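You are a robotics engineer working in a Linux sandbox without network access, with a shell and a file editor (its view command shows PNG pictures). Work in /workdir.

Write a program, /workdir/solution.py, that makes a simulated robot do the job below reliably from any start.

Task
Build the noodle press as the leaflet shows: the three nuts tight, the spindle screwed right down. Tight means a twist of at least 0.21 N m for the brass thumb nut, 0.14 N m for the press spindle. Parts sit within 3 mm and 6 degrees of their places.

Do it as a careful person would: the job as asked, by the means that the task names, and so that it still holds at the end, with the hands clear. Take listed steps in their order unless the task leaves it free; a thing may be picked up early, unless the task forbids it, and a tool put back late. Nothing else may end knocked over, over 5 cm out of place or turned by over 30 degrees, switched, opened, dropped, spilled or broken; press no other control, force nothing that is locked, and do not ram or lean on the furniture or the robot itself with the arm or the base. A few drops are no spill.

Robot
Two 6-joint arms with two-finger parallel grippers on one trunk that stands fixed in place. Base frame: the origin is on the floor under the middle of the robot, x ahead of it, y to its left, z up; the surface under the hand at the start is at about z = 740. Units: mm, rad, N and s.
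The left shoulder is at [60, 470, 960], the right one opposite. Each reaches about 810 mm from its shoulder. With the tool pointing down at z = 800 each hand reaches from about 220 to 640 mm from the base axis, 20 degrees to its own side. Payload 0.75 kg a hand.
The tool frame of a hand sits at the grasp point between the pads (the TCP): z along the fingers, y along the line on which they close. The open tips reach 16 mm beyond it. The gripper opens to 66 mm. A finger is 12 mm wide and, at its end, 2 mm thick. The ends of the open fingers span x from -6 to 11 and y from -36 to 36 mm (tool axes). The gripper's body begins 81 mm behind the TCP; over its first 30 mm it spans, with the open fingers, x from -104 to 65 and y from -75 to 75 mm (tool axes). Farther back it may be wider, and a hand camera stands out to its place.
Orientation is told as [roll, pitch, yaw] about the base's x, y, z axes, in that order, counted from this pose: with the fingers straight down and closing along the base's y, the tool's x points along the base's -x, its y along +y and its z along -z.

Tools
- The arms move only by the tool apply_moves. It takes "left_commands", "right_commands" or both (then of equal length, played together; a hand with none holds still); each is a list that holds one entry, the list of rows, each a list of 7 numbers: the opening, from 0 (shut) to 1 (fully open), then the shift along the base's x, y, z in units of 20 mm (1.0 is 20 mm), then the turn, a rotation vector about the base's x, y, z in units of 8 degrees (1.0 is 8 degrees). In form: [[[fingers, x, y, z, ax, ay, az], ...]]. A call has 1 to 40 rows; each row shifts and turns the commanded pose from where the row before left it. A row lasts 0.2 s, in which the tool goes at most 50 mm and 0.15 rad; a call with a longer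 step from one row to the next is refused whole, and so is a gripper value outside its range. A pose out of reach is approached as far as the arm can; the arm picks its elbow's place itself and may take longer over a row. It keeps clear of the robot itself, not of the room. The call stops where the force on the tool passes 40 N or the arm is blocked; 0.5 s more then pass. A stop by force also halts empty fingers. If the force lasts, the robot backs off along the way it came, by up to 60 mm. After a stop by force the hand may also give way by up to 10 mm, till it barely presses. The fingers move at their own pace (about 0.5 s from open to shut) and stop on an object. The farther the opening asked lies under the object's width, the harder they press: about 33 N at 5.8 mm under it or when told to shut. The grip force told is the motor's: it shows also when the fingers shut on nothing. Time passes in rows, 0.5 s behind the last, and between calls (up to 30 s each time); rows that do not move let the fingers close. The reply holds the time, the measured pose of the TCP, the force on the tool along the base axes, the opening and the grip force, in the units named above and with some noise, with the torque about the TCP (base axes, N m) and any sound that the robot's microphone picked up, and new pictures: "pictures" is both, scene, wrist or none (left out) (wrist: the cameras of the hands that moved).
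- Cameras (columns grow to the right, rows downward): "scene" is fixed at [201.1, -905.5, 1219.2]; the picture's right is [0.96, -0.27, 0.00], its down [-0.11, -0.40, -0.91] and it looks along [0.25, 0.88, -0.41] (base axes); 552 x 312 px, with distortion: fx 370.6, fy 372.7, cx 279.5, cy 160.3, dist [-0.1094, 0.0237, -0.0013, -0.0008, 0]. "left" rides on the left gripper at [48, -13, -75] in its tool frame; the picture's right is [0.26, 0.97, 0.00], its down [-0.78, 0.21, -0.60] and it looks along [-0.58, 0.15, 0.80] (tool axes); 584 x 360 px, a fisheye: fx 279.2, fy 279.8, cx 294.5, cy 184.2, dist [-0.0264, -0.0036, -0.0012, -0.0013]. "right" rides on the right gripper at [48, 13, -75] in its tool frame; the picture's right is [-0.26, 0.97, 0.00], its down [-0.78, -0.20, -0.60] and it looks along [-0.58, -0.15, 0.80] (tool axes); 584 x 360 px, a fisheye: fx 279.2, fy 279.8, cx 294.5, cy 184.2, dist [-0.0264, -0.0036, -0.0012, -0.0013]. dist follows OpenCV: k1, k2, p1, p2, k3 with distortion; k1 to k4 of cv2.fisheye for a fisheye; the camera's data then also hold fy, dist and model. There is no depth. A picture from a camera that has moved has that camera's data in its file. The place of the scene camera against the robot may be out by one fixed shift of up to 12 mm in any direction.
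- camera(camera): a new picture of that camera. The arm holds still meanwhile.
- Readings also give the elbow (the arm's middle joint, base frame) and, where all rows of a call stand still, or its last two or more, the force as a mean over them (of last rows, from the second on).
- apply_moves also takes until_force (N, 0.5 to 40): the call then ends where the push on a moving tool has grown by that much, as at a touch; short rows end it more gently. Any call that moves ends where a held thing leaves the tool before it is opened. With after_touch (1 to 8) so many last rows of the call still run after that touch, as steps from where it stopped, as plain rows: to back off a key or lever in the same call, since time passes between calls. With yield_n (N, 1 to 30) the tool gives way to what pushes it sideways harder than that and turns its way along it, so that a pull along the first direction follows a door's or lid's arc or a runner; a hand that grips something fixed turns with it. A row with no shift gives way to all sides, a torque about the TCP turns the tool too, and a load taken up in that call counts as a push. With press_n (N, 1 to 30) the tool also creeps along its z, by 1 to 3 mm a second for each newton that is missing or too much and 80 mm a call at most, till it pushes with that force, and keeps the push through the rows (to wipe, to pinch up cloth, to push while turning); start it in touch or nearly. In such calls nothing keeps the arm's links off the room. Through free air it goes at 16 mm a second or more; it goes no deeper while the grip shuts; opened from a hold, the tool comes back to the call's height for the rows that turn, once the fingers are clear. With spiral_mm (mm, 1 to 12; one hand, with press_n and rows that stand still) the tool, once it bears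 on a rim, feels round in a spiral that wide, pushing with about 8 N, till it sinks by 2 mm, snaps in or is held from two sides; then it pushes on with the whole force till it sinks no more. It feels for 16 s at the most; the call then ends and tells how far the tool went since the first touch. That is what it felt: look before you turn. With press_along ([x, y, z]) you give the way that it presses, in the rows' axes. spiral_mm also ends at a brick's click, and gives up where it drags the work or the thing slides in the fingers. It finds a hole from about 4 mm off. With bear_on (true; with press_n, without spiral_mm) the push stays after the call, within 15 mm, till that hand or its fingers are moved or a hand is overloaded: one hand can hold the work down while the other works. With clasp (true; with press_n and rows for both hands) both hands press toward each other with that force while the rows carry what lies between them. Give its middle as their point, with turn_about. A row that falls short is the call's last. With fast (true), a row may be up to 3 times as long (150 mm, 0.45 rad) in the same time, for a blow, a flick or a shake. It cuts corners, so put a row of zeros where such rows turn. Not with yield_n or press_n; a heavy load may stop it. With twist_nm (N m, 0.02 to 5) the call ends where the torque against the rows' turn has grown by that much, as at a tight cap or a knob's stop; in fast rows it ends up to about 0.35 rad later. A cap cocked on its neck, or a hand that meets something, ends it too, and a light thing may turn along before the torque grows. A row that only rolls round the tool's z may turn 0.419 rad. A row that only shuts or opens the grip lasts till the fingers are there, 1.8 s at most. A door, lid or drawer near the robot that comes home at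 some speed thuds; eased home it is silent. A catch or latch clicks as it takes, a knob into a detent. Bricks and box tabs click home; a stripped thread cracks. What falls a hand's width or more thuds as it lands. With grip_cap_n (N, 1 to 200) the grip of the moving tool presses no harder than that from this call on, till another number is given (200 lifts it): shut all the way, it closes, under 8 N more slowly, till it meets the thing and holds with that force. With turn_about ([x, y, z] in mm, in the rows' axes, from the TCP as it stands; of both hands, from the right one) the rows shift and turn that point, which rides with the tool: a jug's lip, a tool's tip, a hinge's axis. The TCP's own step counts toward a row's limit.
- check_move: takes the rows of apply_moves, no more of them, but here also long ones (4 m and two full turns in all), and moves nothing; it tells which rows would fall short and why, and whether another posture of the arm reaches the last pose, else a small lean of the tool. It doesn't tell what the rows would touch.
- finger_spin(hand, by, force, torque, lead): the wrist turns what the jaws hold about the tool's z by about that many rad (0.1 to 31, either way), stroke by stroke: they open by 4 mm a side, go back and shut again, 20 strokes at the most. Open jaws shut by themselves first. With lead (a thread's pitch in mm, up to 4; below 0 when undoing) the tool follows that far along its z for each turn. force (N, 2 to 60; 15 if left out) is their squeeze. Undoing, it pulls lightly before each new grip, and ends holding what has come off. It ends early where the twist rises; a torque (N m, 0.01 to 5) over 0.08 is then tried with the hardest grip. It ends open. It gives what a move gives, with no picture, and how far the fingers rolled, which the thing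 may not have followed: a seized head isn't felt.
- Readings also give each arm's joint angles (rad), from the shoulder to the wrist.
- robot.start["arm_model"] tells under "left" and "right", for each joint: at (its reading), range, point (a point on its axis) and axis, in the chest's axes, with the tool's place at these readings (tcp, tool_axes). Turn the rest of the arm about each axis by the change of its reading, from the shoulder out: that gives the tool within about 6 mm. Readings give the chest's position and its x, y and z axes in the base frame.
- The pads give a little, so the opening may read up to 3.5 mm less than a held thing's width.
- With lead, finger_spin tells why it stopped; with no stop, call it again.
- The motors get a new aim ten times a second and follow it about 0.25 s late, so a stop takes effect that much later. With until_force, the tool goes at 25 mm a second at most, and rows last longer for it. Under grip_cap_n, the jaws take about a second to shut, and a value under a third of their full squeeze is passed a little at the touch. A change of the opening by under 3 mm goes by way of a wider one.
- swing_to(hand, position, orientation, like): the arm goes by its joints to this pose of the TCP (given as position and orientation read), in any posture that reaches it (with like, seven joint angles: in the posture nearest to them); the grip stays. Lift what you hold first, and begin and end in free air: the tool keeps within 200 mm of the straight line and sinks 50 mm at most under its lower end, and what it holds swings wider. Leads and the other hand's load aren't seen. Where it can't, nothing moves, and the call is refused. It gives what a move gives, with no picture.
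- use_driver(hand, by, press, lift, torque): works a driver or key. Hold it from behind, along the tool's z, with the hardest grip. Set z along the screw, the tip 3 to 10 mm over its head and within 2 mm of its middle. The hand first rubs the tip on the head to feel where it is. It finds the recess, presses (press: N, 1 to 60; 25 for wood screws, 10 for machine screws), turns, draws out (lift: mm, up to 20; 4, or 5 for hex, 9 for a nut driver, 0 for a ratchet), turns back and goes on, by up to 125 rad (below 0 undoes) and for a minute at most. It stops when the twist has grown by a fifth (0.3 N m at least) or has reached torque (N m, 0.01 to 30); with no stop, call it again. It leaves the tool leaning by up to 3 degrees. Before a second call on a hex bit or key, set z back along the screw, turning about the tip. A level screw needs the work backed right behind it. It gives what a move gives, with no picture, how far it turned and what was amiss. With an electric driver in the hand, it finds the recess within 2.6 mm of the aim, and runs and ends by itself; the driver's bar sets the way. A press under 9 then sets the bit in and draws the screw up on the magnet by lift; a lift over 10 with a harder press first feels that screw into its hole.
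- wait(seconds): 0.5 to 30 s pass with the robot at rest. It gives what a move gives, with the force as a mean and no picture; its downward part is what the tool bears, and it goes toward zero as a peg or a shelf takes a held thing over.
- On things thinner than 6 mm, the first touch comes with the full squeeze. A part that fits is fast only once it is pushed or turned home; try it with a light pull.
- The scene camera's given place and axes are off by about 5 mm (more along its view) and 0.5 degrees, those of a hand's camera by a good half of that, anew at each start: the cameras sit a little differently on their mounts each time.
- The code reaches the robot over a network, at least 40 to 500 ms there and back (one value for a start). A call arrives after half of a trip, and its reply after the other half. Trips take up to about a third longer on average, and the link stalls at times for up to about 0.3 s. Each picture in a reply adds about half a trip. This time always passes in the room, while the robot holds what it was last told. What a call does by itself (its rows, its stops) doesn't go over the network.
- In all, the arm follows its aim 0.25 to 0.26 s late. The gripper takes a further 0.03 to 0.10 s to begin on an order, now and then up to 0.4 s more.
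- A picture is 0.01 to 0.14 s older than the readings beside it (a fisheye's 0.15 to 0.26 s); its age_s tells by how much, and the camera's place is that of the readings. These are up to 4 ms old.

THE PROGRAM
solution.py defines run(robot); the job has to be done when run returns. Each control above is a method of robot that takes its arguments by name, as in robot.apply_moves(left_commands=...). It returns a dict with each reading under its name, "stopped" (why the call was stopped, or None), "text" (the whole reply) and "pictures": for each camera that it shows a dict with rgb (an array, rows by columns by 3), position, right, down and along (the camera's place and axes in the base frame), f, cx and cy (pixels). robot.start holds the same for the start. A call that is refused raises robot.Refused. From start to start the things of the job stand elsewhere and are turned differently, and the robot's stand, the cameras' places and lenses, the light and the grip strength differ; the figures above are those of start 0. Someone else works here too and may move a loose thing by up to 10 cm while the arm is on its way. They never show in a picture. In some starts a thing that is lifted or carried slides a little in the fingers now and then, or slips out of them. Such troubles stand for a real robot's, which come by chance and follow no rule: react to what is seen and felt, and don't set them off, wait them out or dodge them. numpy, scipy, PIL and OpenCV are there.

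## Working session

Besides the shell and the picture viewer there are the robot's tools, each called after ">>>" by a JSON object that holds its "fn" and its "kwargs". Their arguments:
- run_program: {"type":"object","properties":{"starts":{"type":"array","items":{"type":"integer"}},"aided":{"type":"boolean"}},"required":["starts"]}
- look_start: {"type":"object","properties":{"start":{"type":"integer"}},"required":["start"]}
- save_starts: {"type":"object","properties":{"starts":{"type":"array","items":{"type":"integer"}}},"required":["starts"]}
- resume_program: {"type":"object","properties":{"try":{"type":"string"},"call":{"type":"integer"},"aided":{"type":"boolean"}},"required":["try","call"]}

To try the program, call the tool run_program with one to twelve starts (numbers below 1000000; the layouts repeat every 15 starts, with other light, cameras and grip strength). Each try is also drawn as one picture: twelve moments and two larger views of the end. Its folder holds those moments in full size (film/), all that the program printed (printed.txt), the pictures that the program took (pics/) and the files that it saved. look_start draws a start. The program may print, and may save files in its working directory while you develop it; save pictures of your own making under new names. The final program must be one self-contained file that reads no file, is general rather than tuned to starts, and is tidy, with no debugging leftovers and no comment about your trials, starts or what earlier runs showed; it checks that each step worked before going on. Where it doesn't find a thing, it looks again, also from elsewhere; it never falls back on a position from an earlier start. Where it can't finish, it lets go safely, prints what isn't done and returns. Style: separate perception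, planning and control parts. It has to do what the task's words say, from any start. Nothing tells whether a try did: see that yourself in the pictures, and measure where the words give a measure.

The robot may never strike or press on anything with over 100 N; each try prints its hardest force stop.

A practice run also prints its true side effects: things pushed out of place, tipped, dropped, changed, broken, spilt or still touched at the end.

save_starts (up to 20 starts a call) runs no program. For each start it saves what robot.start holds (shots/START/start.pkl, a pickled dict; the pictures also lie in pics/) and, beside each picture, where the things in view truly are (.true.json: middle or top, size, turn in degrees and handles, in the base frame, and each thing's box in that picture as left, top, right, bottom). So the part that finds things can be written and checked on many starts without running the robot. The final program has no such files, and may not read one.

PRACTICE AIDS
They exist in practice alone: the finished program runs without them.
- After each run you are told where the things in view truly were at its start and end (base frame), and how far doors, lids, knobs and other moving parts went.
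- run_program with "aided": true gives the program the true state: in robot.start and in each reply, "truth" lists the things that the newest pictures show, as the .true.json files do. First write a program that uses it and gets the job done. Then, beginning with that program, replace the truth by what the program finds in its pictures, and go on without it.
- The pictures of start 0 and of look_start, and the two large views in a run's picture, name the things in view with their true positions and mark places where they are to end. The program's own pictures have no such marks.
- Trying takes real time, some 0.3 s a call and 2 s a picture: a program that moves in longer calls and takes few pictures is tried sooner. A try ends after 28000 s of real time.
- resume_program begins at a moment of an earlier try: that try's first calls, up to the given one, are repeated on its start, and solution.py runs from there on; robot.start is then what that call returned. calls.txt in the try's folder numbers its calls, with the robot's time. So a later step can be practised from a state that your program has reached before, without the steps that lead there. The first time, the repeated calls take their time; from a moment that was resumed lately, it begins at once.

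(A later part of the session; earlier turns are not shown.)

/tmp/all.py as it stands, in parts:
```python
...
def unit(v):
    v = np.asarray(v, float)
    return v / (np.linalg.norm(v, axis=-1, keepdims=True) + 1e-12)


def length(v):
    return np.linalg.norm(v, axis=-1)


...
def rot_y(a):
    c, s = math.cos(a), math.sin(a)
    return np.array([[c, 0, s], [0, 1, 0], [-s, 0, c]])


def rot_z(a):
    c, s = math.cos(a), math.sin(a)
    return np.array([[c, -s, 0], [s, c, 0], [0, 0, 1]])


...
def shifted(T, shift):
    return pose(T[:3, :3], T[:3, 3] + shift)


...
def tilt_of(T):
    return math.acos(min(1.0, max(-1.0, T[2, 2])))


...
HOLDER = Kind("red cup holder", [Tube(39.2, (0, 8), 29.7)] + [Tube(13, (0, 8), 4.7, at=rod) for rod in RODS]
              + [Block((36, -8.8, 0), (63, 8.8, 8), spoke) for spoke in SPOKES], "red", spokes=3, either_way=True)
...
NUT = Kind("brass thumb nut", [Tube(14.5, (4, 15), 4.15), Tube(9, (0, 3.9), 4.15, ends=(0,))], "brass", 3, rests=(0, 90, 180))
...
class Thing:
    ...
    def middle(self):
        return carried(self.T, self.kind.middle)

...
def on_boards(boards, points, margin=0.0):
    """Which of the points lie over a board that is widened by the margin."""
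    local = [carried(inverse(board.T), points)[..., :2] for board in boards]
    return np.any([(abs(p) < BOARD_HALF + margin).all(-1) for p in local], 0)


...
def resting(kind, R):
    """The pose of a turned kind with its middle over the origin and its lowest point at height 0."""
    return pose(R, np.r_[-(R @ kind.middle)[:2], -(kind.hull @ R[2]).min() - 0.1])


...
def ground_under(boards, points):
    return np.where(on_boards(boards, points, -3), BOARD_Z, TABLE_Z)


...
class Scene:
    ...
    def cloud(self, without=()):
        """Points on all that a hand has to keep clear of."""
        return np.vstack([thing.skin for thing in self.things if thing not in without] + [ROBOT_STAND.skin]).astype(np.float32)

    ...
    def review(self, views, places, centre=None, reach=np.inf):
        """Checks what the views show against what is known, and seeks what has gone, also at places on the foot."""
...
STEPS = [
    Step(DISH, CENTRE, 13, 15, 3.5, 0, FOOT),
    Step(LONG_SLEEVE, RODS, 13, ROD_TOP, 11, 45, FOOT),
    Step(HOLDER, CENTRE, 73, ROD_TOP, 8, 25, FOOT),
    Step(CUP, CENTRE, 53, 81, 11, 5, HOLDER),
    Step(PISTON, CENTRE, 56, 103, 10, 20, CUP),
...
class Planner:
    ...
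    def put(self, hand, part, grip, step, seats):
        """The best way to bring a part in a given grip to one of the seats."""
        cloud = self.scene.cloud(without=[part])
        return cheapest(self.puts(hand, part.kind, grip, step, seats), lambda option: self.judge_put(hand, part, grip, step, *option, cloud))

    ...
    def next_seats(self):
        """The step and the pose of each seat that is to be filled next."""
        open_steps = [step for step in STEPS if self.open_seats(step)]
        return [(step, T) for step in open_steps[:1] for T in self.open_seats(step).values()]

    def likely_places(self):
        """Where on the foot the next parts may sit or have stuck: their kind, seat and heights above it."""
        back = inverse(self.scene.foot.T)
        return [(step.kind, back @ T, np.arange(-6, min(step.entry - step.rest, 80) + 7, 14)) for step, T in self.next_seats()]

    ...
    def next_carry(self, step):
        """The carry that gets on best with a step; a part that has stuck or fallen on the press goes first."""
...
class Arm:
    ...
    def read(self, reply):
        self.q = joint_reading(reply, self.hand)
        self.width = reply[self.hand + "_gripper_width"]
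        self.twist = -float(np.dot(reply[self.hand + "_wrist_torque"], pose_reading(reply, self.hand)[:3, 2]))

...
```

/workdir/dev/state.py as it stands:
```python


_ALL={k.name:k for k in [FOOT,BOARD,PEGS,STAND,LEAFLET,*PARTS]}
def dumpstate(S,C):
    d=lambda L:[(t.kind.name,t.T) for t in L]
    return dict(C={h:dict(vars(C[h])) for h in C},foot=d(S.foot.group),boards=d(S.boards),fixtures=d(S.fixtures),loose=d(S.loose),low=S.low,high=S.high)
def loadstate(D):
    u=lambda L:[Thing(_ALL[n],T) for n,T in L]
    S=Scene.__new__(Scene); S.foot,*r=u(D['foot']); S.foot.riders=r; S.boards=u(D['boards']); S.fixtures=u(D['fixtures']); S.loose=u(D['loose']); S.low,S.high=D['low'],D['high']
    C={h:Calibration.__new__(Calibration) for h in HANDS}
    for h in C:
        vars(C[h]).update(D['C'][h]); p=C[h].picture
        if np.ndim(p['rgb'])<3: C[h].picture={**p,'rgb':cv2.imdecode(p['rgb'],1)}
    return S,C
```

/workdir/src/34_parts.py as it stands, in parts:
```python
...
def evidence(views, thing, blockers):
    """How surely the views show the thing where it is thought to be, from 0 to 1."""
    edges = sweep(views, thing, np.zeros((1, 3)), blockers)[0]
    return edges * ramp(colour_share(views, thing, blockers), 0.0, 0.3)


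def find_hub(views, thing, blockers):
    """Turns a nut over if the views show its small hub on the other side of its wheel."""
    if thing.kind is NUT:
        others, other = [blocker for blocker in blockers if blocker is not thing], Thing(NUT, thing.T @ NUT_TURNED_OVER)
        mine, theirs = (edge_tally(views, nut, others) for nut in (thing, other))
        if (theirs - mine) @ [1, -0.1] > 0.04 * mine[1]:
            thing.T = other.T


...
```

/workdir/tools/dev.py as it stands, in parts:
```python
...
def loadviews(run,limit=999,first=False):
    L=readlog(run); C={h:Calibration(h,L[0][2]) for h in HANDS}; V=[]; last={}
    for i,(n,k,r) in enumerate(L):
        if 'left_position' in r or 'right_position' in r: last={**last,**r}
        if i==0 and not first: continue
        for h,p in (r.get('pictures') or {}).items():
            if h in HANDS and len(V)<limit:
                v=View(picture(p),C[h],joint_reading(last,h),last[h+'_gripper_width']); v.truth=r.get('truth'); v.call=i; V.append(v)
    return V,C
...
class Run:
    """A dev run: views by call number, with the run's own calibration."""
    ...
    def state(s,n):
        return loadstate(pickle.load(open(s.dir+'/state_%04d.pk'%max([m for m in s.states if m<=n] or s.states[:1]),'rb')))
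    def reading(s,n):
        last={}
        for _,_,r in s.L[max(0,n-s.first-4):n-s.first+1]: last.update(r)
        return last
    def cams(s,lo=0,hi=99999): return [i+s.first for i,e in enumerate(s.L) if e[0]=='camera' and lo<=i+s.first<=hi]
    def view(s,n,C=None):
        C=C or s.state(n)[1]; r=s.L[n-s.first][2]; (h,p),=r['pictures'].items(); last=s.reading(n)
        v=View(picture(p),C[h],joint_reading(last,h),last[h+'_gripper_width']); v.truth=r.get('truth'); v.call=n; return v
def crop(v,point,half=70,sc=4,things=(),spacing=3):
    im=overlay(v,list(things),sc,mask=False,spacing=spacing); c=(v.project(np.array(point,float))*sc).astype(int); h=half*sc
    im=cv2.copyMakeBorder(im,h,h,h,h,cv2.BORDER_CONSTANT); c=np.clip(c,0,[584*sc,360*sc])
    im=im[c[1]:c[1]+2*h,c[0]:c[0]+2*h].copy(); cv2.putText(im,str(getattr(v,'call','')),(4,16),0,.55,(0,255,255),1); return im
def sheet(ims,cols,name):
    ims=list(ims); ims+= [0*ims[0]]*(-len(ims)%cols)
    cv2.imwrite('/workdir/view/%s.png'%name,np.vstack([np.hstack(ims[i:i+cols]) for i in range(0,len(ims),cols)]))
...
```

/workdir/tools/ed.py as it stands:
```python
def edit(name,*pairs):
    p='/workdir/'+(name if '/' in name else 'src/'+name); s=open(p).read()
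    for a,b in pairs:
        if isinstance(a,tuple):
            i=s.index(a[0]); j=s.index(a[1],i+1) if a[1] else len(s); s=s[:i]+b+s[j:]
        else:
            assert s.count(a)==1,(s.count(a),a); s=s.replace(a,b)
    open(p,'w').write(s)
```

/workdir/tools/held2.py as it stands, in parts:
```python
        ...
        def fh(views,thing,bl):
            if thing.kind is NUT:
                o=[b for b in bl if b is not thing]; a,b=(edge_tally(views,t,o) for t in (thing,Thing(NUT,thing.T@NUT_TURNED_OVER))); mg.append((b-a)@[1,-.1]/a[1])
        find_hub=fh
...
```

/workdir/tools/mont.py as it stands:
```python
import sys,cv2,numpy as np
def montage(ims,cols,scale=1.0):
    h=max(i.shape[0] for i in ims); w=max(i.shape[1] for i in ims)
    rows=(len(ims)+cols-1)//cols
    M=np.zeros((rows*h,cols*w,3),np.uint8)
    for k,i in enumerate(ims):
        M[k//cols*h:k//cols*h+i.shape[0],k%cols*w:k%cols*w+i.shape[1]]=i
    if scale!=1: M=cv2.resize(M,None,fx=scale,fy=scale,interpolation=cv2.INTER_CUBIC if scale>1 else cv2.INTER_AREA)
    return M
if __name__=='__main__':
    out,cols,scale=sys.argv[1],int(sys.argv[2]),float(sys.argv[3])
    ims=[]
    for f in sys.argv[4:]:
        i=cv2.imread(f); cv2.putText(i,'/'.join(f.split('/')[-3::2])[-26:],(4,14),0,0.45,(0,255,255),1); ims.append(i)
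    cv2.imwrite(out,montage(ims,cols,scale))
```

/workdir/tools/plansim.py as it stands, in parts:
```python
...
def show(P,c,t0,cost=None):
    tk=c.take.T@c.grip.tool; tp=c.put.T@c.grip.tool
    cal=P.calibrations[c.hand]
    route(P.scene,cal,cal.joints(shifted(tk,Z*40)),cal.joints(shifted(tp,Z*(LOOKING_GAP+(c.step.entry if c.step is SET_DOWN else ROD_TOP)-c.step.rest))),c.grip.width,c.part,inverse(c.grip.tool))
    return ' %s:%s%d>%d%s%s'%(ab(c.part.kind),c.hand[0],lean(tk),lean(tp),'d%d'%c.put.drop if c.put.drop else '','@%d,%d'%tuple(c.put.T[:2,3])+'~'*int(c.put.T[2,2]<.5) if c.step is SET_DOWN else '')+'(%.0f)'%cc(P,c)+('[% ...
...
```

View /workdir/view/a.png

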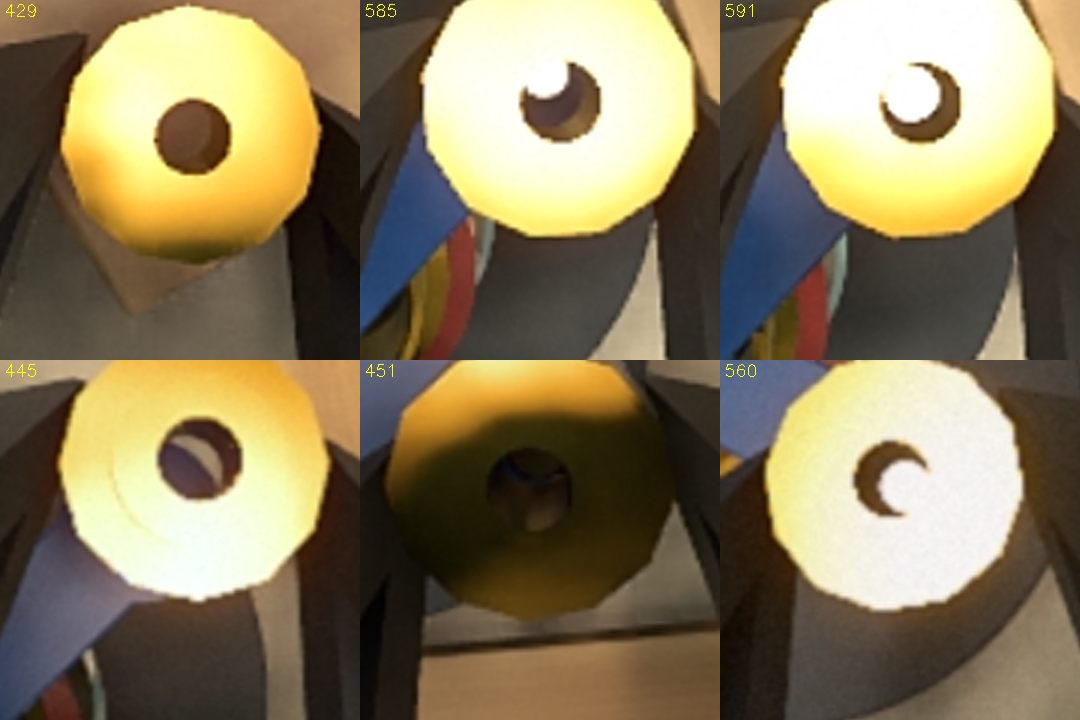

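```bash
cd /workdir; export OPENBLAS_NUM_THREADS=1; sed -i 's|mg.append((b-a)@\[1,-.1\]/a\[1\])|mg.append((b-a)@[1,-.1]/a[1]); mg.append(np.degrees(np.arcsin(length(np.cross(thing.T[:3,2],unit(thing.middle-views[0].eye))))))|; s|out.append(.%d:%.3f%s.%(n,mg\[0\],|out.append("%d:%.3f@%.0f%s"%(n,mg[0],mg[1],|' tools/held2.py
(python tools/held2.py nut 022_start103 022_start91 022_start97 022_start94 > /tmp/h1.txt 2>&1 &  python tools/held2.py nut 021_start79 021_start82 > /tmp/h2.txt 2>&1; wait); cat /tmp/h1.txt /tmp/h2.txt | cut -c1-900
```

```text
022_start103 369:-0.190@39 375:-0.184@40 385:-0.206@38 391:-0.216@37 393:-0.213@38 400:-0.189@38 402:-0.200@38 404:-0.201@38 429:0.088@8 443:-0.162@39 449:-0.152@39
022_start91 363:-0.133@29 370:-0.153@30 381:-0.097@29 387:-0.163@30 389:-0.121@31 396:-0.161@31 398:-0.122@31 402:-0.148@30 404:-0.137@31 411:-0.160@32 445:0.156@10T179 448:0.165@9T178 454:0.149@9T178
022_start97 392:-0.163@40 399:-0.185@40 412:-0.322@63 416:-0.316@63 429:-0.125@17 444:-0.029@16 451:-0.017@16
022_start94 388:-0.179@31 395:-0.184@32 397:-0.194@32 399:-0.192@31 410:-0.178@33 417:-0.212@35 419:-0.195@35 421:-0.195@35 428:-0.192@35 430:-0.203@35 437:-0.212@36 439:-0.220@36 441:-0.195@36 454:-0.310@65 471:-0.081@29 477:-0.159@30
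021_start79 413:-0.191@40 419:-0.189@40 431:-0.175@40 435:-0.184@40 449:-0.078@13 456:-0.106@13 458:-0.090@13 465:-0.124@13 467:-0.121@13 472:-0.121@13 474:-0.068@13 480:-0.094@13 482:-0.096@13 487:-0.122@13 489:-0.088@13 496:-0.091@13 498:-0.114@13 504:-0.112@13 506:-0.104@13 511:-0.108@13 513:-0.075@13 518:-0.118@13 520:-0.083@13 527:-0.128@13 529:-0.109@13 536:-0.127@13 538:-0.084@13 545:-0.122@13 547:-0.093@13 554:-0.110@13 558:-0.077@12 582:-0.015@9 585:0.051@9 591:0.066@9
021_start82 
   113 long steel sleeve was 0.35 now 0.34 tilt 0 true 1 (0.7s) 346:-0.156@40 352:-0.191@41 404:-0.071@17 409:-0.076@17 411:-0.080@17 413:-0.058@18 415:-0.091@18 419:-0.070@17 432:-0.209@61 435:-0.283@61 441:-0.231@60 554:-0.007@10 560:-0.002@10
```

```bash
cd /workdir; export OPENBLAS_NUM_THREADS=1; cat > /tmp/e3.py <<'EOF'
exec(open('/workdir/tools/ed.py').read())
edit('34_parts.py',
('''    """Turns a nut over if the views show its small hub on the other side of its wheel."""
    if thing.kind is NUT:
''','''    """Turns a nut over if the views show its small hub on the other side of its wheel; views along its axis tell less."""
    if thing.kind is NUT:
        end_on = all(abs(thing.T[:3, 2] @ unit(thing.middle - view.eye)) > 0.978 for view in views)
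'''),
("> 0.04 * mine[1]:","> (0.12 if end_on else 0.04) * mine[1]:"))
EOF
python /tmp/e3.py
python tools/tr.py 022_start102 235-300 | cut -c1-170 | head -40; python tools/tr.py 022_start91 410-446 | cut -c1-170
cat > /tmp/v.py <<'EOF'
exec(open('/workdir/tools/dev.py').read())
R=Run('022_start102'); S,C=R.state(224); P=Planner(S,C)
V=[R.view(n,C) for n in R.cams(226,235)]; print(len(V))
S.loose=[p for p in S.loose if p.kind is not HOLDER]; t0=time.time()
S.review(V,P.likely_places(),S.foot.middle,190.)
for t in S.loose:
    if t.kind is HOLDER: print(t.middle,np.degrees(tilt_of(t.T)),evidence(V,t,S.things)); sheet([crop(v,t.middle,110,2,[t]) for v in V],4,'a'); print(P.next_carry(STEPS[2]))
print(time.time()-t0,[k.name for k in S.missing])
EOF
python /tmp/v.py
```

```text
235 600s track 0.67 foot (353.7,-98.9,815.2) t0.1 err(-1.3,-2.9,1.2) t0
235 600s track 0.47 dish (355.5,-98.1,765.8) t0.4 err(-0.5,-4.1,1.8) t0
235 600s track 0.11 holder (352.4,-96.5,817.8) t1.1 err(21.2,-21,17.8) t59
235 600s track 0.66 nut (450.4,65.9,757.6) t8.3 err(0.4,-1.1,0.6) t0
235 600s track 0.61 short (277.3,-214.8,762.9) t0.0 err(-0.7,-3.8,0.9) t0
235 600s hint 0.12 holder (352.2,-96.8,813.2) t0.8 err(21,-21.4,13.2) t59 gap (-1.5,2,-3.8)(0.7,0.4,0.2)
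263 671s track 0.58 foot (353.5,-98.7,814.2) t0.1 err(-1.5,-2.7,0.2) t0
263 671s track 0.52 dish (355.2,-97.9,765.4) t0.9 err(-0.8,-3.9,1.4) t0
263 671s track 0.76 bridge (520.6,-371.1,764.5) t0.0 err(-0.5,-3.5,2.5) t0
263 671s track 0.70 cup (344.6,-334.1,776.9) t0.0 err(-0.4,-4.1,1.9) t0
263 671s track 0.68 short (314.1,288.5,772.6) t0.0 err(-1.9,-0.5,0.6) t0
263 671s track 0.72 nut (449.9,65.7,757.1) t8.3 err(-0.1,-1.3,0.1) t0
263 671s track 0.70 short (364.6,122.5,771.8) t0.0 err(-1.4,-1.5,-0.2) t0
263 671s track 0.67 nut (589.3,94,758.9) t0.0 err(-0.7,-2,1.9) t0
263 671s track 0.64 nut (520,130.7,757.2) t0.0 err(-1,-1.3,0.2) t0
263 671s track 0.63 short (277.3,-214.2,764.2) t0.0 err(-0.7,-3.2,2.2) t0
263 671s track 0.63 spindle (517.2,-280.2,784.7) t0.0 err(0.2,-3.2,2.7) t0
263 671s track 0.58 piston (298.8,137.7,779.8) t0.0 err(-2.2,-1.3,-1.2) t0
263 671s hint 0.07 holder (352.2,-99,830.1) t1.4 err(20.9,-23.6,30.1) t59 gap (-1.3,-0.1,13.1)(1.2,-0.7,-0.3)
263 671s state, cpu 146
263 671s !! SETBACK not found: holder
263 671s RECOVER None
296 760s track 0.57 foot (353.5,-98.6,814.7) t0.1 err(-1.5,-2.6,0.7) t0
296 760s track 0.52 dish (355.2,-97.6,765.4) t0.4 err(-0.8,-3.6,1.4) t0
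296 760s track 0.75 bridge (520.7,-371.1,764.1) t0.0 err(-0.3,-3.4,2.1) t0
296 760s track 0.68 cup (344.1,-334.1,776.4) t0.0 err(-0.9,-4.1,1.4) t0
296 760s track 0.67 short (314.2,288.5,772.3) t0.0 err(-1.8,-0.5,0.3) t0
296 760s track 0.64 nut (449.2,65.8,757.6) t5.1 err(-0.8,-1.2,0.6) t0
296 760s track 0.67 short (364.5,122.5,771.8) t0.0 err(-1.5,-1.5,-0.2) t0
296 760s track 0.64 nut (589.3,94.9,758.4) t0.0 err(-0.7,-1.1,1.4) t0
296 760s track 0.61 nut (520.2,131.1,758) t0.0 err(-0.8,-0.9,1) t0
296 760s track 0.66 short (277.1,-214.2,764.1) t0.0 err(-0.9,-3.2,2.1) t0
296 760s track 0.55 spindle (517.3,-280.2,783.6) t0.0 err(0.3,-3.2,1.6) t0
296 760s track 0.53 piston (299,137.4,780.3) t0.0 err(-2,-1.6,-0.7) t0
296 760s hint 0.09 holder (352.3,-98.3,825.1) t0.5 err(21.1,-22.8,25.1) t59 gap (-1.1,0.1,8.1)(-0.1,0.5,0.1)
296 760s state, cpu 186
296 760s !! SETBACK not found: holder
296 760s RECOVER None
411 936s held 0.64 nut (402.1,41.6,892.5) t1.0 err(0.1,4.6,0.5) t0 slid (0.1,0,0)(0.6,1.1,0)
411 936s track 0.69 foot (368.9,-20.1,815) t0.2 err(-0.1,4.9,1) t0
411 936s seat gap (0.2,0.1,-1.1)(-0.8,0.4,0) miss (1.4,-1.9,4.4)(-0.5,-0.6,0.1) w28.1
411 936s entered
411 936s let go, miss (1.4,-1.9,4.4)(-0.5,-0.6,0.1) w28.1
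414 940s track 0.68 foot (368.7,-20.1,814.6) t0.1 err(-0.3,4.9,0.6) t0
414 940s seated 0.62 nut (402.2,41.3,890.5) t0.9 err(0.2,4.3,-0.5) t0 gap (0,-0.3,-0.6)(0.3,-0.6,0)
414 940s state, cpu 103
414 940s CARRY left nut (478.4,195.5,757.5) t0.0 err(-0.6,5.5,0.5) t0 lean 24>24 w28 to (405,-80,883) drop 0
416 948s track 0.67 nut (478.4,196.4,757.1) t0.0 err(-0.6,6.4,0.1) t0
422 961s close True w27.6 miss (0.2,0.2,1.7)(-0.2,-0.2,0.1)
423 965s stopped: stopped in row 18 (left hand): the held thing left the tool ['0.02'] {}
423 965s !! SETBACK the left arm was stopped in row 18 (left hand): the held thing left the tool
423 965s RECOVER [478.4 195.5 757.5]
433 981s track 0.65 foot (368.7,-19.5,815.8) t0.1 err(-0.3,5.5,1.8) t0
433 981s track 0.44 spindle (479.4,-171.1,781.8) t0.0 err(3.4,2.9,-0.2) t0
433 981s hint 0.05 nut (407.1,-80.2,886) t4.7 err(5.1,-117.2,-5) t0 gap (1.1,1.4,-5)(4.7,0.2,-0.1)
433 981s state, cpu 106
433 981s CARRY left nut (439.3,126.4,751.3) t39.0 err(0.3,7.4,-3.7) t141 lean 10>36 w28 to (406,-81,883) drop 0
436 994s track 0.46 nut (438.6,127.5,750.4) t39.5 err(-0.4,8.5,-4.6) t141
442 1007s close True w27.4 miss (0.2,-2.7,4.5)(-0.5,-0.5,-0.1)
444 1024s enter
445 1024s held 0.62 nut (407.4,-82.9,911.4) t0.9 err(0.4,6.1,-3.6) t179 slid (-1.5,0.1,3.8)(-0.3,-0.6,-0.1)
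445 1024s track 0.66 foot (368.2,-18.5,814.4) t0.4 err(-0.8,6.5,0.4) t0
445 1024s seat gap (-2.5,4.6,-20.2)(-0.8,-0.8,0) miss (0.6,-1.5,2.5)(0.4,0.1,0.6) w27.4
4
[340.88 -80.94 796.34] 58.33010603730737 0.4235517444734593Traceback (most recent call last):
  File "/tmp/v.py", line 7, in <module>
    if t.kind is HOLDER: print(t.middle,np.degrees(tilt_of(t.T)),evidence(V,t,S.things)); sheet([crop(v,t.middle,110,2,[t]) for v in V],4,'a'); print(P.next_carry(STEPS[2]))
                                                                                                                                                      ~~~~~~~~~~~~^^^^^^^^^^
  File "/tmp/all.py", line 1685, in next_carry
    raise Setback("no way to take the %s to its place" % step.kind.name)
Setback: no way to take the red cup holder to its place
```

```bash
cd /workdir; export OPENBLAS_NUM_THREADS=1; cat > tools/fliptest.py <<'EOF'
import sys
_a=sys.argv[1:]; sys.argv=sys.argv[:1]
exec(open('/workdir/tools/plansim.py').read())
rng=np.random.default_rng(int(_a[0])); kind=eval(_a[1]); tilts=eval(_a[2])
for name in _a[3:]:
    R=Run(name); st=[s for s in STEPS if s.kind is kind][0]
    for n in R.states:
        S,C=R.state(n); P=Planner(S,C)
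        if P.next_seats() and P.next_seats()[0][0] is st: break
    else: continue
    for tilt in tilts:
        S,C=R.state(n); P=Planner(S,C); part=[p for p in S.loose if p.kind is kind][0]
        S.loose=[p for p in S.loose if p.kind is not kind]; cloud=S.cloud()
        while True:
            p=np.r_[S.foot.middle[:2]+rng.uniform(-1,1,2)*[200,330],0]
            if p[0]>230 and p[0]<620 and length(cloud[:,:2]-p[:2]).min()>kind.reach+8 and on_boards(S.boards,p,20)==on_boards(S.boards,p,-20): break
        part.T=shifted(resting(kind,rot_z(rng.uniform(0,7))@rot_y(np.radians(tilt))),p+Z*ground_under(S.boards,p)); S.loose.append(part)
        o='%s t%d @%d,%d:'%(name,tilt,*p[:2]); T0=time.time()
        try:
            for _ in range(7):
                t0=time.time(); c=P.next_carry(st); o+=show(P,c,t0); c.part.T=c.put.T
                if c.step is st: break
            else: o+=' !!! loop'
        except Setback as e: o+=' !!! '+str(e)
        print(o,'(%d s)'%(time.time()-T0),flush=True)
EOF
(timeout 560 python tools/fliptest.py 0 NUT 180,141,90 022_start91 022_start93 022_start94 022_start97 > /tmp/h1.txt 2>&1 &  timeout 560 python tools/fliptest.py 1 NUT 180,141,39 022_start98 022_start99 022_start100 022_start101 > /tmp/h2.txt 2>&1; wait); cat /tmp/h1.txt /tmp/h2.txt
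```

```text
022_start91 t180 @423,-174: nut:r36>55@379,-346~(4) nut:r42>48@331,-191(2) nut:r0>0(0) (11 s)
022_start91 t141 @533,47: nut:r43>15@325,-198~(4) nut:r41>60@411,-241(6) nut:r0>0(0) (8 s)
022_start91 t90 @494,-350: nut:r42>48@331,-191(2) nut:r0>0(0) (2 s)
022_start93 t180 @238,266: nut:l36>55@474,173~(4) nut:l15>15@320,187~(2) nut:l42>48@311,186(2) nut:l0>1(0) (16 s)
022_start93 t141 @566,343: nut:l38>15@467,170~(3) nut:l0>0@315,193~(2) nut:l33>60@311,186(3) nut:l0>1(0) (11 s)
022_start93 t90 @323,-214: nut:r54>36@361,-143(2) nut:r0>1(0) (2 s)
022_start94 t180 @369,237: nut:l48>42@534,239~(4) nut:l33>60@318,153(3) nut:l0>1(0) (4 s)
022_start94 t141 @424,-294: nut:r21>30@397,-466~(3) nut:r44>48@328,-216(4) nut:r0>1(0) (4 s)
022_start94 t90 @525,-311: nut:r42>48@328,-216(2) nut:r0>1(0) (3 s)
022_start97 t180 @262,-107: nut:r36>55@491,-231~(4) nut:r30>60(3) (13 s)
022_start97 t141 @294,-370: nut:r24>30@497,-228~(3) nut:r30>60(3) (7 s)
022_start97 t90 @281,-344: nut:r44>48@369,-244(3) nut:r0>0(0) (6 s)
022_start98 t180 @389,261: nut:l48>44@273,104~(4) nut:l44>48@257,98(3) nut:l0>0(0) (8 s)
022_start98 t141 @564,-159: nut:r24>30@331,-209~(3) nut:r41>60@337,-251(4) nut:r0>0(0) (13 s)
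022_start98 t39 @516,-95: nut:r18>36@287,-201(2) nut:r0>0(0) (6 s)
022_start99 t180 @338,-351: nut:r36>54@517,-407~(4) nut:r54>36@381,-302(2) nut:r0>0(0) (11 s)
022_start99 t141 @238,-267: nut:r24>33@429,-268~(3) nut:r55>36@381,-302(4) nut:r0>0(0) (14 s)
022_start99 t39 @549,194: nut:l21>24(2) (0 s)
022_start100 t180 @399,-181: nut:r36>55@387,-345~(4) nut:r54>36@304,-232(2) nut:r0>0(0) (11 s)
022_start100 t141 @570,-23: !!! no way to take the brass thumb nut to its place (1 s)
022_start100 t39 @366,-323: nut:r28>12(1) (0 s)
022_start101 t180 @503,-50: nut:r48>44@442,-274~(4) nut:r0>0@403,-439~(2) nut:r44>48@364,-320(4) nut:r0>1(0) (21 s)
022_start101 t141 @498,-105: nut:r22>42@412,-284~(3) nut:r50>48@364,-320(5) nut:r0>1(0) (9 s)
022_start101 t39 @463,-344: nut:r27>12(0) (0 s)
```

```bash
cd /workdir; export OPENBLAS_NUM_THREADS=1; (timeout 570 python tools/plansim.py 0 1 2 3 4 5 6 7 > /tmp/h1.txt 2>&1 &  timeout 570 python tools/plansim.py 8 9 10 11 12 13 14 > /tmp/h2.txt 2>&1; wait); cat /tmp/h1.txt /tmp/h2.txt
```

```text
0: DRAGl12(-136,-32)->(377,26) dis:r25>25(3) L:l0>0d20(1) L:l0>0d20(1) L:l31>60@469,318(4) L:l24>24d10(1) hol:l12>12(1) cup:r10>12d5(2) pis:l2>12d5(0) S:l0>0(0) S:l0>0(0) S:l24>24(1) bri:r24>24(2) nut:l0>0(0) nut:l0>0(0) nut:l12>12(1) spi:r24>24(0) (16 s)
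1: S:l0>0@546,287(0) S:l0>0@276,87(0) DRAGr12(-120,8)->(376,-23) dis:r25>25(4) L:l0>0d20(1) L:l12>12d15(1) L:l48>48@306,-142(2) L:r12>12d15(1) hol:l7>12(1) cup:r0>0d5(1) pis:l12>12d5(0) S:l0>0(0) S:r12>12(0) S:l12>12(0) bri:r12>12(1) nut:l0>0(0) nut:l12>12(0) nut:l24>24(2) spi:r12>12(0) (23 s)
2: DRAGr0(-48,24)->(390,-46) dis:r27>27(3) L:l12>12d15(1) L:l24>24d10(1) L:l0>0@268,56(0) L:r12>12d15(1) hol:l12>12d25(2) cup:r0>0d5(2) pis:l24>24d5(1) S:l12>12(0) S:l24>24(0) S:l0>0@278,56(0) S:r12>12(0) bri:r12>12(1) nut:l0>0(0) nut:l24>24(1) nut:l0>0@263,96(0) nut:r12>12(0) spi:r12>12(0) (20 s)
3: DRAGl12(-136,-8)->(372,22) dis:r27>27(2) L:l0>0d20(1) L:l12>12d15(1) L:l24>24d10(1) hol:l0>0(1) cup:r12>12d5(2) pis:l12>12d5(0) S:l0>0(0) S:l0>0(0) S:l36>36(1) bri:r12>12(1) nut:l0>0(0) nut:l0>0(0) nut:l12>12(1) spi:r24>24(0) (10 s)
4: pis:l0>0@338,163(0) DRAGr12(-120,16)->(376,-21) dis:r12>27(3) L:l12>12d15(1) L:l12>12d15(1) L:l52>36@273,93(2) L:r12>12d15(1) hol:l12>12(1) cup:r12>12d5(2) pis:l12>12d5(0) S:l0>0(0) S:l12>12(0) S:l0>0@273,93(0) S:r12>12(0) bri:r12>12(1) nut:l0>0(0) nut:l12>12(0) nut:l23>36@278,103(1) nut:r12>12(0) spi:r12>12(0) (19 s)
5: S:r0>0@573,-314(0) L:r0>0@303,-24(0) DRAGr0(-120,56)->(355,-179) dis:r43>43(4) L:r0>0d20(1) L:l24>24@343,-44(0) L:r0>0d20(1) L:l30>60@303,-14(2) L:r0>0d20(1) pis:r0>0@528,-224(0) nut:r24>24@468,-304(1) hol:l24>24@496,-24(2) hol:r12>12(2) cup:r12>12d5(2) pis:r0>0d5(0) S:r0>0(0) S:l36>36(1) S:l36>36(2) bri:r12>12(1) nut:r0>0(0) nut:r24>24(1) nut:r24>24(1) spi:r0>0(0) (35 s)
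6: S:r0>0@381,-205(0) DRAGr0(-88,64)->(360,-25) dis:r27>27(3) L:l0>0d20(1) L:l12>12d15(1) L:l0>0@231,44(0) L:r0>0d20(1) hol:l12>12(1) cup:r12>12d5(2) pis:l12>12d5(0) S:r0>0(0) S:l12>12(0) S:l24>24(2) bri:r12>12(1) nut:l0>0(0) nut:l12>12(0) nut:l24>24(1) spi:r12>12(0) (17 s)
7: S:l0>0@508,402~(1) DRAGr36(-96,-24)->(399,-68) dis:r27>27(3) L:l12>12d15(1) L:r12>12d20(1) L:l0>0@321,55(0) L:r12>12d15(1) hol:l24>24d15(3) cup:r12>12d5(2) pis:l10>24d5(1) S:l12>12(0) S:l36>36(1) S:l30>60@321,55(2) S:r12>12(0) bri:r12>12(1) nut:l12>12(0) nut:l24>24(2) nut:l36>36(3) spi:r20>20(2) (20 s)
8: DRAGr0(-48,40)->(388,-35) dis:r27>27(2) L:l12>12d15(1) L:l24>24d10(1) L:l0>0@242,58(0) L:r12>12d15(1) hol:l24>24d25(3) cup:r12>12d5(2) pis:l10>24d5(1) S:l0>0(0) S:l43>48@242,58(2) S:r0>0(0) S:l23>15@254,108~(1) S:l33>60@242,58(3) S:r12>12(0) bri:r12>12(1) nut:l0>0(0) nut:l12>12(0) nut:l24>24@257,98(1) nut:r12>12(0) spi:r12>12(0) (30 s)
9: pis:r0>0@481,-382(0) DRAGr0(-144,80)->(357,-86) dis:r27>27(3) L:l12>12d15(1) L:l12>12d15(1) L:l0>0@306,67(0) L:r12>12d15(1) hol:l24>24d25(3) cup:r12>12d5(2) pis:r0>0d5(0) S:l12>12(0) S:l12>12(0) S:l29>60@306,67(2) S:r12>12(0) bri:r12>12(1) nut:l12>12(0) nut:l12>12(0) nut:r24>24(2) spi:r0>0(0) (20 s)
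10: S:l0>0@292,107(0) DRAGr12(-112,0)->(384,-29) dis:r27>27(5) L:l12>12d15(1) L:l12>12d15(1) L:l0>0@252,47(0) L:r12>12d15(1) hol:l12>12(1) cup:r0>0d5(2) pis:l24>24d10(1) S:l0>0(0) S:l12>12(0) S:r12>12(0) bri:r12>12(1) nut:l0>0(0) nut:l12>12(0) nut:l12>12@257,67(0) nut:r0>0(0) spi:r20>20(2) (18 s)
11: DRAGr0(-144,72)->(360,-86) dis:r25>25(4) L:l12>12d15(1) L:l12>12d15(1) L:l0>0@309,49(0) L:r12>12d15(1) hol:l24>24d15(3) cup:r0>0d5(2) pis:r12>12d5(1) S:l12>12(0) S:l12>12(0) S:l0>0@309,59(0) S:r12>12(0) bri:r12>12(1) nut:l12>12(0) nut:l12>12(1) nut:r24>24(2) spi:r0>0(0) (19 s)
12: L:r0>0@400,-253(0) L:r0>0@430,-403(0) S:r30>60@240,-203(2) DRAGr0(-200,72)->(357,-85) dis:r27>27(3) L:r0>0d20(1) L:r0>0d20(1) L:l24>24d10(1) hol:l24>24d15(5) cup:r12>12d5(2) pis:r24>24d5(1) S:r0>0(0) S:l12>12(0) S:l0>0@240,26(0) S:r0>0(0) bri:r12>12(1) nut:l12>12(0) nut:l12>12(0) nut:l24>24@245,36(1) nut:r0>0(0) spi:r0>0(0) (20 s)
13: pis:r0>0@467,-347(0) S:r0>0@562,-357(0) L:r0>0@372,-377(0) DRAGr12(-152,-40)->(367,-91) dis:r11>25(4) L:r0>0d20(1) L:l24>24d10(1) L:l0>0@282,12(0) L:r0>0d20(1) hol:l36>36d25(8) cup:r0>0d5(2) pis:r0>0d5(0) S:r0>0(0) S:l24>24(0) S:l0>0@282,12(0) S:r0>0(0) bri:r4>12(1) nut:l12>12(0) nut:l24>24(1) nut:r36>36(2) spi:r0>0(0) (19 s)
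14: L:r0>0@536,-358(0) S:r0>0@606,-328(0) DRAGr0(-136,24)->(358,-83) dis:r27>27(2) L:r0>0d20(1) L:l24>24d10(1) L:r36>36d5(1) hol:l24>24d25(3) cup:r0>0d5(1) pis:r12>12d5(0) S:r0>0(0) S:l12>12(0) S:l0>0@306,61(0) S:r12>12(0) bri:r12>12(1) nut:l12>12(0) nut:l12>12(0) nut:l24>24@311,71(1) nut:r12>12(0) spi:r0>0(0) (15 s)
```

```bash
cd /workdir; for d in runs/019_* runs/021_* runs/022_*; do python - "$d" <<'EOF'
import sys,re
d=sys.argv[1]; L=open(d+'/trace.txt').read().splitlines(); s=int(d.split('start')[1]); out=[]
for i,l in enumerate(L):
    if 'CARRY' in l and 'holder' in l:
        m=re.search(r'CARRY (\w).*lean (\S+) w(\d+).*\) +(DOWN)? ?drop (\d+)',l); j=i+1; ev=[]; sl=[]; wig=0; push=0
        while j<len(L) and 'state, cpu' not in L[j]:
            if 'SETBACK' in L[j]: ev.append(L[j].split('SETBACK')[1][:60])
            mm=re.search(r'held .*slid \(.*?\)\((.*?)\)',L[j])
            if mm: sl.append(round(max(abs(x) for x in eval(mm[1]))))
            wig+='wiggle' in L[j]; push+='push' in L[j]
            j+=1
        out.append('%s%s w%s d%s %s swing%s p%d w%d %s'%(m[1],m[2],m[3],m[5],m[4] or '',sl[:3],push,wig,ev or ''))
print(d[5:],'L%d'%(s%15),' | '.join(out))
EOF
done
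```

```text
019_start60 L0 l12>12 w10 d0  swing[1, 1, 1] p0 w7 
019_start61 L1 l7>12 w10 d0  swing[2, 1, 0] p0 w10 [' the red cup holder does not go into its place'] | l0>0 w10 d0  swing[1, 0, 2] p0 w2 [' the left arm was stopped in row 7 (left hand): the held thi'] | r5>12 w10 d0  swing[] p0 w0 [' the right arm was stopped in row 11 (right hand): the held '] | r13>0 w10 d0  swing[] p0 w0 [' the right arm was stopped in row 9 (right hand): the held t'] | r5>12 w10 d0  swing[] p0 w0 [' the right arm was stopped in row 11 (right hand): the held '] | r13>24 w10 d25  swing[] p0 w0 [' the right arm was stopped in row 11 (right hand): the held ']
019_start62 L2 l12>12 w10 d25  swing[1, 2, 3] p0 w2 [' the red cup holder has swung too far in the fingers'] | l24>24 w10 d25  swing[2, 0, 2] p0 w4 
019_start63 L3 l12>12 w10 d0  swing[0, 1, 5] p0 w2 
019_start64 L4 l12>12 w10 d0  swing[] p0 w0 [' the left arm was stopped in row 13 (left hand): the held th'] | l0>0 w10 d0  swing[1, 2, 3] p0 w6 [' a pose lies out of reach', ' a pose lies out of reach', ' a pose lies out of reach', ' a pose lies out of reach', ' a pose lies out of reach', ' a pose lies out of reach', ' a pose lies out of reach', ' a pose lies out of reach', ' a pose lies out of reach', ' a pose lies out of reach', ' a pose lies out of reach', ' a pose lies out of reach', ' a pose lies out of reach', ' a pose lies out of reach', ' a pose lies out of reach', ' a pose lies out of reach', ' a pose lies out of reach', ' a pose lies out of reach', ' a pose lies out of reach', ' a pose lies out of reach', ' a pose lies out of reach']
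019_start65 L5 l12>12 w10 d0 DOWN swing[2] p0 w0  | l36>36 w17 d15  swing[1, 0, 1] p0 w2 [' the left arm was stopped in row 6 (left hand): the held thi'] | r5>12 w10 d0  swing[] p0 w0 [' the right arm was stopped in row 19 (right hand): the held '] | r10>0 w10 d0  swing[5, 0, 0] p0 w10 [' the red cup holder does not go into its place'] | r12>12 w10 d0  swing[2, 0] p0 w0 
019_start67 L7 
019_start68 L8 l12>11 w10 d25  swing[1, 1] p0 w1 
019_start69 L9 l24>24 w10 d15  swing[2, 0, 2] p0 w6 [' the left arm was stopped in row 22 (left hand): the held th'] | r11>12 w10 d10  swing[] p0 w0 [' the red cup holder is not where it was'] | r15>0 w10 d0  swing[] p0 w0 [' the right arm was stopped in row 11 (right hand): the held '] | r7>12 w10 d0  swing[] p0 w0 [' the right arm was stopped in row 11 (right hand): the held '] | r15>24 w10 d25  swing[] p0 w0 [' the right arm was stopped in row 11 (right hand): the held '] | r7>12 w10 d0  swing[] p0 w0 [' the right arm was stopped in row 10 (right hand): the held '] | r14>0 w10 d0  swing[] p0 w0 [' the right arm was stopped in row 11 (right hand): the held '] | r14>12 w10 d10  swing[] p0 w0 [' the right arm was stopped in row 10 (right hand): the held '] | r13>24 w10 d25  swing[] p0 w0 [' the right arm was stopped in row 12 (right hand): the held '] | l18>12 w10 d0  swing[] p0 w0 [' the left arm was stopped in row 8 (left hand): the held thi']
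019_start70 L10 l12>12 w10 d0  swing[3, 0, 1] p0 w10 [' the red cup holder does not go into its place'] | l0>0 w10 d0  swing[1, 0, 1] p0 w10 [' the red cup holder does not go into its place'] | l12>12 w10 d0  swing[1, 1, 1] p0 w4 [' the left arm was stopped in row 11 (left hand): the held th'] | r15>12 w10 d0  swing[1, 0, 1] p0 w10 [' the red cup holder does not go into its place'] | r0>0 w10 d0  swing[3, 1, 2] p0 w10 [' the red cup holder does not go into its place'] | r12>12 w10 d0  swing[2, 0, 1] p0 w3 
019_start73 L13 l24>24 w10 d15  swing[] p0 w0 [' the left arm was stopped in row 9 (left hand): the held thi'] | l24>24 w10 d15  swing[] p0 w0 [' the left arm was stopped in row 12 (left hand): the held th'] | l24>24 w10 d15  swing[2, 4] p0 w1 [' the left arm was stopped in row 27 (left hand): the held th']
019_start74 L14 l24>25 w10 d25  swing[2, 3, 1] p0 w1 [' the left arm was stopped in row 18 (left hand): the held th'] | r8>12 w10 d0  swing[7, 0, 1] p0 w4 [' the red cup holder has swung too far in the fingers'] | r0>0 w17 d0  swing[2, 0] p0 w0 
021_start75 L0 l12>12 w10 d10  swing[2, 0] p1 w0 
021_start76 L1 l7>12 w10 d0  swing[1, 1] p1 w0 
021_start79 L4 l12>12 w10 d0  swing[2, 0] p1 w1 
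021_start80 L5 l12>12 w10 d0 DOWN swing[2] p0 w0  | l36>36 w17 d10  swing[1, 5] p1 w1 
021_start81 L6 l0>0 w10 d0  swing[2, 2, 0] p1 w1 
021_start82 L7 l12>12 w17 d0  swing[1, 1] p1 w2 
021_start83 L8 l12>12 w10 d25  swing[3, 0, 1] p1 w3 
021_start84 L9 l24>24 w10 d25  swing[2, 1, 0] p2 w4 
021_start86 L11 l12>12 w10 d0  swing[2, 0] p1 w0 
021_start87 L12 l24>24 w10 d15  swing[3, 1, 3] p7 w9 [' the left arm was stopped in row 10 (left hand): the held th'] | l38>24 w17 d0  swing[] p0 w0 [' the left arm was stopped in row 33 (left hand): the held th'] | r4>0 w10 d0  swing[4, 0, 0] p1 w0 
021_start88 L13 l12>12 w10 d0  swing[1, 0, 2] p2 w0 
021_start92 L2 l12>12 w10 d25  swing[1, 0] p1 w0 
022_start100 L10 l12>12 w10 d0  swing[1, 1] p1 w6 
022_start101 L11 l24>24 w10 d25  swing[2, 0] p1 w0 
022_start102 L12 l12>12 w17 d0  swing[8, 8, 7] p1 w7 [' the red cup holder does not sit in its place']
022_start103 L13 l24>24 w10 d15  swing[2, 0] p1 w0 
022_start104 L14 l24>23 w17 d0  swing[1, 7, 3] p1 w3 [' the left arm was stopped in row 11 (left hand): the held th'] | r13>0 w10 d0  swing[2, 0] p1 w0 
022_start91 L1 l5>12 w10 d10  swing[2, 0] p1 w0 
022_start93 L3 l12>12 w10 d0  swing[0, 0] p1 w1 
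022_start94 L4 l12>12 w10 d0  swing[3, 1] p1 w0 
022_start95 L5 l12>12 w10 d0 DOWN swing[2] p0 w0  | l24>24 w17 d0  swing[2, 3, 2] p1 w6 
022_start97 L7 l24>24 w10 d15  swing[4, 0, 0] p1 w1 
022_start98 L8 l0>0 w10 d0  swing[1, 0] p1 w3 
022_start99 L9 l24>24 w10 d25  swing[4, 0, 2] p1 w0 
```

```bash
cd /workdir; export OPENBLAS_NUM_THREADS=1; cat > /tmp/v.py <<'EOF'
exec(open('/workdir/tools/dev.py').read())
import re
for d in sorted(glob.glob('/workdir/runs/019_*')+glob.glob('/workdir/runs/02[12]_*')):
    L=open(d+'/trace.txt').read().splitlines(); R=None; first=True
    for i,l in enumerate(L):
        if 'stopped:' in l and 'left the tool' in l:
            c=[k for k in L[:i] if 'CARRY' in k][-1]; cl=[k for k in L[:i] if ' close ' in k][-1]
            n=int(l.split()[0]); nc=int(cl.split()[0]); m=re.search(r'CARRY (\w+) (.*?) \((.*?)\)',c)
            if n-nc>3: continue
            R=R or Run(os.path.basename(d)); r=R.reading(n); r0=R.reading(nc); S,C=R.state(n)
            p=np.array(r[m[1]+'_position']); p0=np.array(r0[m[1]+'_position'])
            if length(p0[:2]-S.foot.middle[:2])<90: continue
            nxt=[k for k in L[i:] if 'CARRY' in k and m[2] in k][:1]
            print(d[-11:],n,m[2],'dt %.1f'%(r['time_s']-r0['time_s']),'moved',(p-p0).round(),'z',round(p[2]),'from foot %.0f'%length(p[:2]-S.foot.middle[:2]),'->',re.sub(r' +',' ',nxt[0])[:110] if nxt else '')
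EOF
python /tmp/v.py
```

```text
019_start64 173 red cup holder dt 3.4 moved [-21. -66.  69.] z 836 from foot 271 ->  183 425.4 CARRY left red cup holder (575.8,243.0,753.9) t0.0 err(1.4,2.3,-0.1) t0 lean 0>0 w10 to (373,-19,81
019_start68 164 brass cup dt 3.2 moved [  5.   3. 139.] z 938 from foot 162 ->  174 413.3 CARRY right brass cup (286.8,-206.6,775.0) t0.0 err(-5.2,-2.6,0.0) t0 lean 12>12 w55 to (377,-53,79
019_start68 202 piston dt 3.0 moved [ 34. -36.  44.] z 844 from foot 411 ->  212 496.8 CARRY left piston (274.9,404.0,771.0) t0.0 err(-2.1,1.0,0.0) t0 lean 24>24 w16 to (376,-56,796) dro
019_start73 281 red cup holder dt 2.9 moved [ -1. -13.  34.] z 796 from foot 404 ->  292 654.1 CARRY left red cup holder (554.5,237.5,754.0) t0.0 err(4.4,3.7,0.0) t0 lean 24>24 w10 to (365,-79,8
019_start73 300 red cup holder dt 3.4 moved [  2. -26.  41.] z 802 from foot 387 ->  311 702.6 CARRY left red cup holder (553.0,241.0,754.0) t0.0 err(4.5,4.0,-0.0) t0 lean 24>24 w10 to (365,-79,
019_start73 439 short black sleeve dt 3.4 moved [  6. -18. 112.] z 896 from foot 310 ->  450 1018.4 CARRY left short black sleeve (409.0,250.9,772.5) t0.0 err(4.0,3.9,0.5) t0 lean 48>48 w18 to (407,
019_start74 460 short black sleeve dt 3.3 moved [  2. -13.  54.] z 836 from foot 300 ->  470 1178.1 CARRY left short black sleeve (468.8,197.5,772.5) t0.0 err(2.8,-0.5,0.5) t0 lean 48>48 w18 to (384
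019_start74 820 brass thumb nut dt 3.0 moved [-28. -59.  89.] z 854 from foot 206 ->  830 2138.3 CARRY left brass thumb nut (471.8,161.5,757.5) t0.0 err(2.8,-0.5,0.5) t0 lean 12>12 w28 to (293,-6
021_start75 290 short black sleeve dt 2.8 moved [-32. -45.  79.] z 865 from foot 163 ->  300 665.8 CARRY left short black sleeve (534.6,185.7,772.5) t0.0 err(1.6,10.7,0.5) t0 lean 12>12 w18 to (299,
021_start75 307 short black sleeve dt 2.9 moved [-50. -60.  97.] z 888 from foot 145 ->  317 710.5 CARRY left short black sleeve (309.5,373.9,772.5) t0.0 err(-1.5,0.9,0.5) t0 lean 12>12 w18 to (299,
021_start81 155 long steel sleeve dt 2.6 moved [ 6. -8. 85.] z 889 from foot 372 ->  165 371.8 CARRY left long steel sleeve (337.5,355.7,780.0) t0.0 err(-2.5,5.7,0.0) t0 lean 24>24 w18 to (310,-
021_start81 365 brass thumb nut dt 2.4 moved [-12. -36.  62.] z 827 from foot 149 ->  375 824.7 CARRY left brass thumb nut (516.5,92.4,757.7) t0.0 err(0.5,8.4,0.7) t0 lean 12>12 w28 to (252,6,883
021_start87 34 long steel sleeve dt 2.4 moved [ 18. -69.  42.] z 834 from foot 141 ->  44 108.6 CARRY right long steel sleeve (381.9,-85.4,770.0) t0.0 err(-1.1,-2.4,0.0) t0 lean 12>12 w18 to (403,
021_start92 280 short black sleeve dt 3.4 moved [ -88. -224.   36.] z 824 from foot 159 ->  290 677.0 CARRY left short black sleeve (334.6,236.7,758.5) t89.6 err(0.6,0.7,-0.5) t90 lean 42>48 w18 to (23
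22_start101 284 blue bridge dt 3.6 moved [-49. 111. 102.] z 880 from foot 263 ->  294 754.3 CARRY right blue bridge (601.9,-399.8,761.9) t0.0 err(6.9,0.6,-0.1) t0 lean 24>24 w30 to (362,-111,
022_start91 423 brass thumb nut dt 4.2 moved [ -26. -182.  138.] z 902 from foot 95 ->  433 981.2 CARRY left brass thumb nut (439.3,126.4,751.3) t39.0 err(0.3,7.4,-3.7) t141 lean 10>36 w28 to (406,
022_start94 602 brass thumb nut dt 1.8 moved [0. 0. 0.] z 1040 from foot 400 -> 
022_start95 137 long steel sleeve dt 2.5 moved [-49. -67.  66.] z 876 from foot 219 ->  147 343.6 CARRY left long steel sleeve (541.4,73.4,780.0) t0.0 err(-1.6,2.4,0.0) t0 lean 24>24 w18 to (288,-1
022_start98 431 brass thumb nut dt 5.7 moved [-46.  -2. 188.] z 944 from foot 130 ->  442 1086.2 CARRY left brass thumb nut (541.0,45.3,747.5) t0.0 err(-1.0,-0.7,0.5) t0 lean 24>24 w28 to (258,98
```

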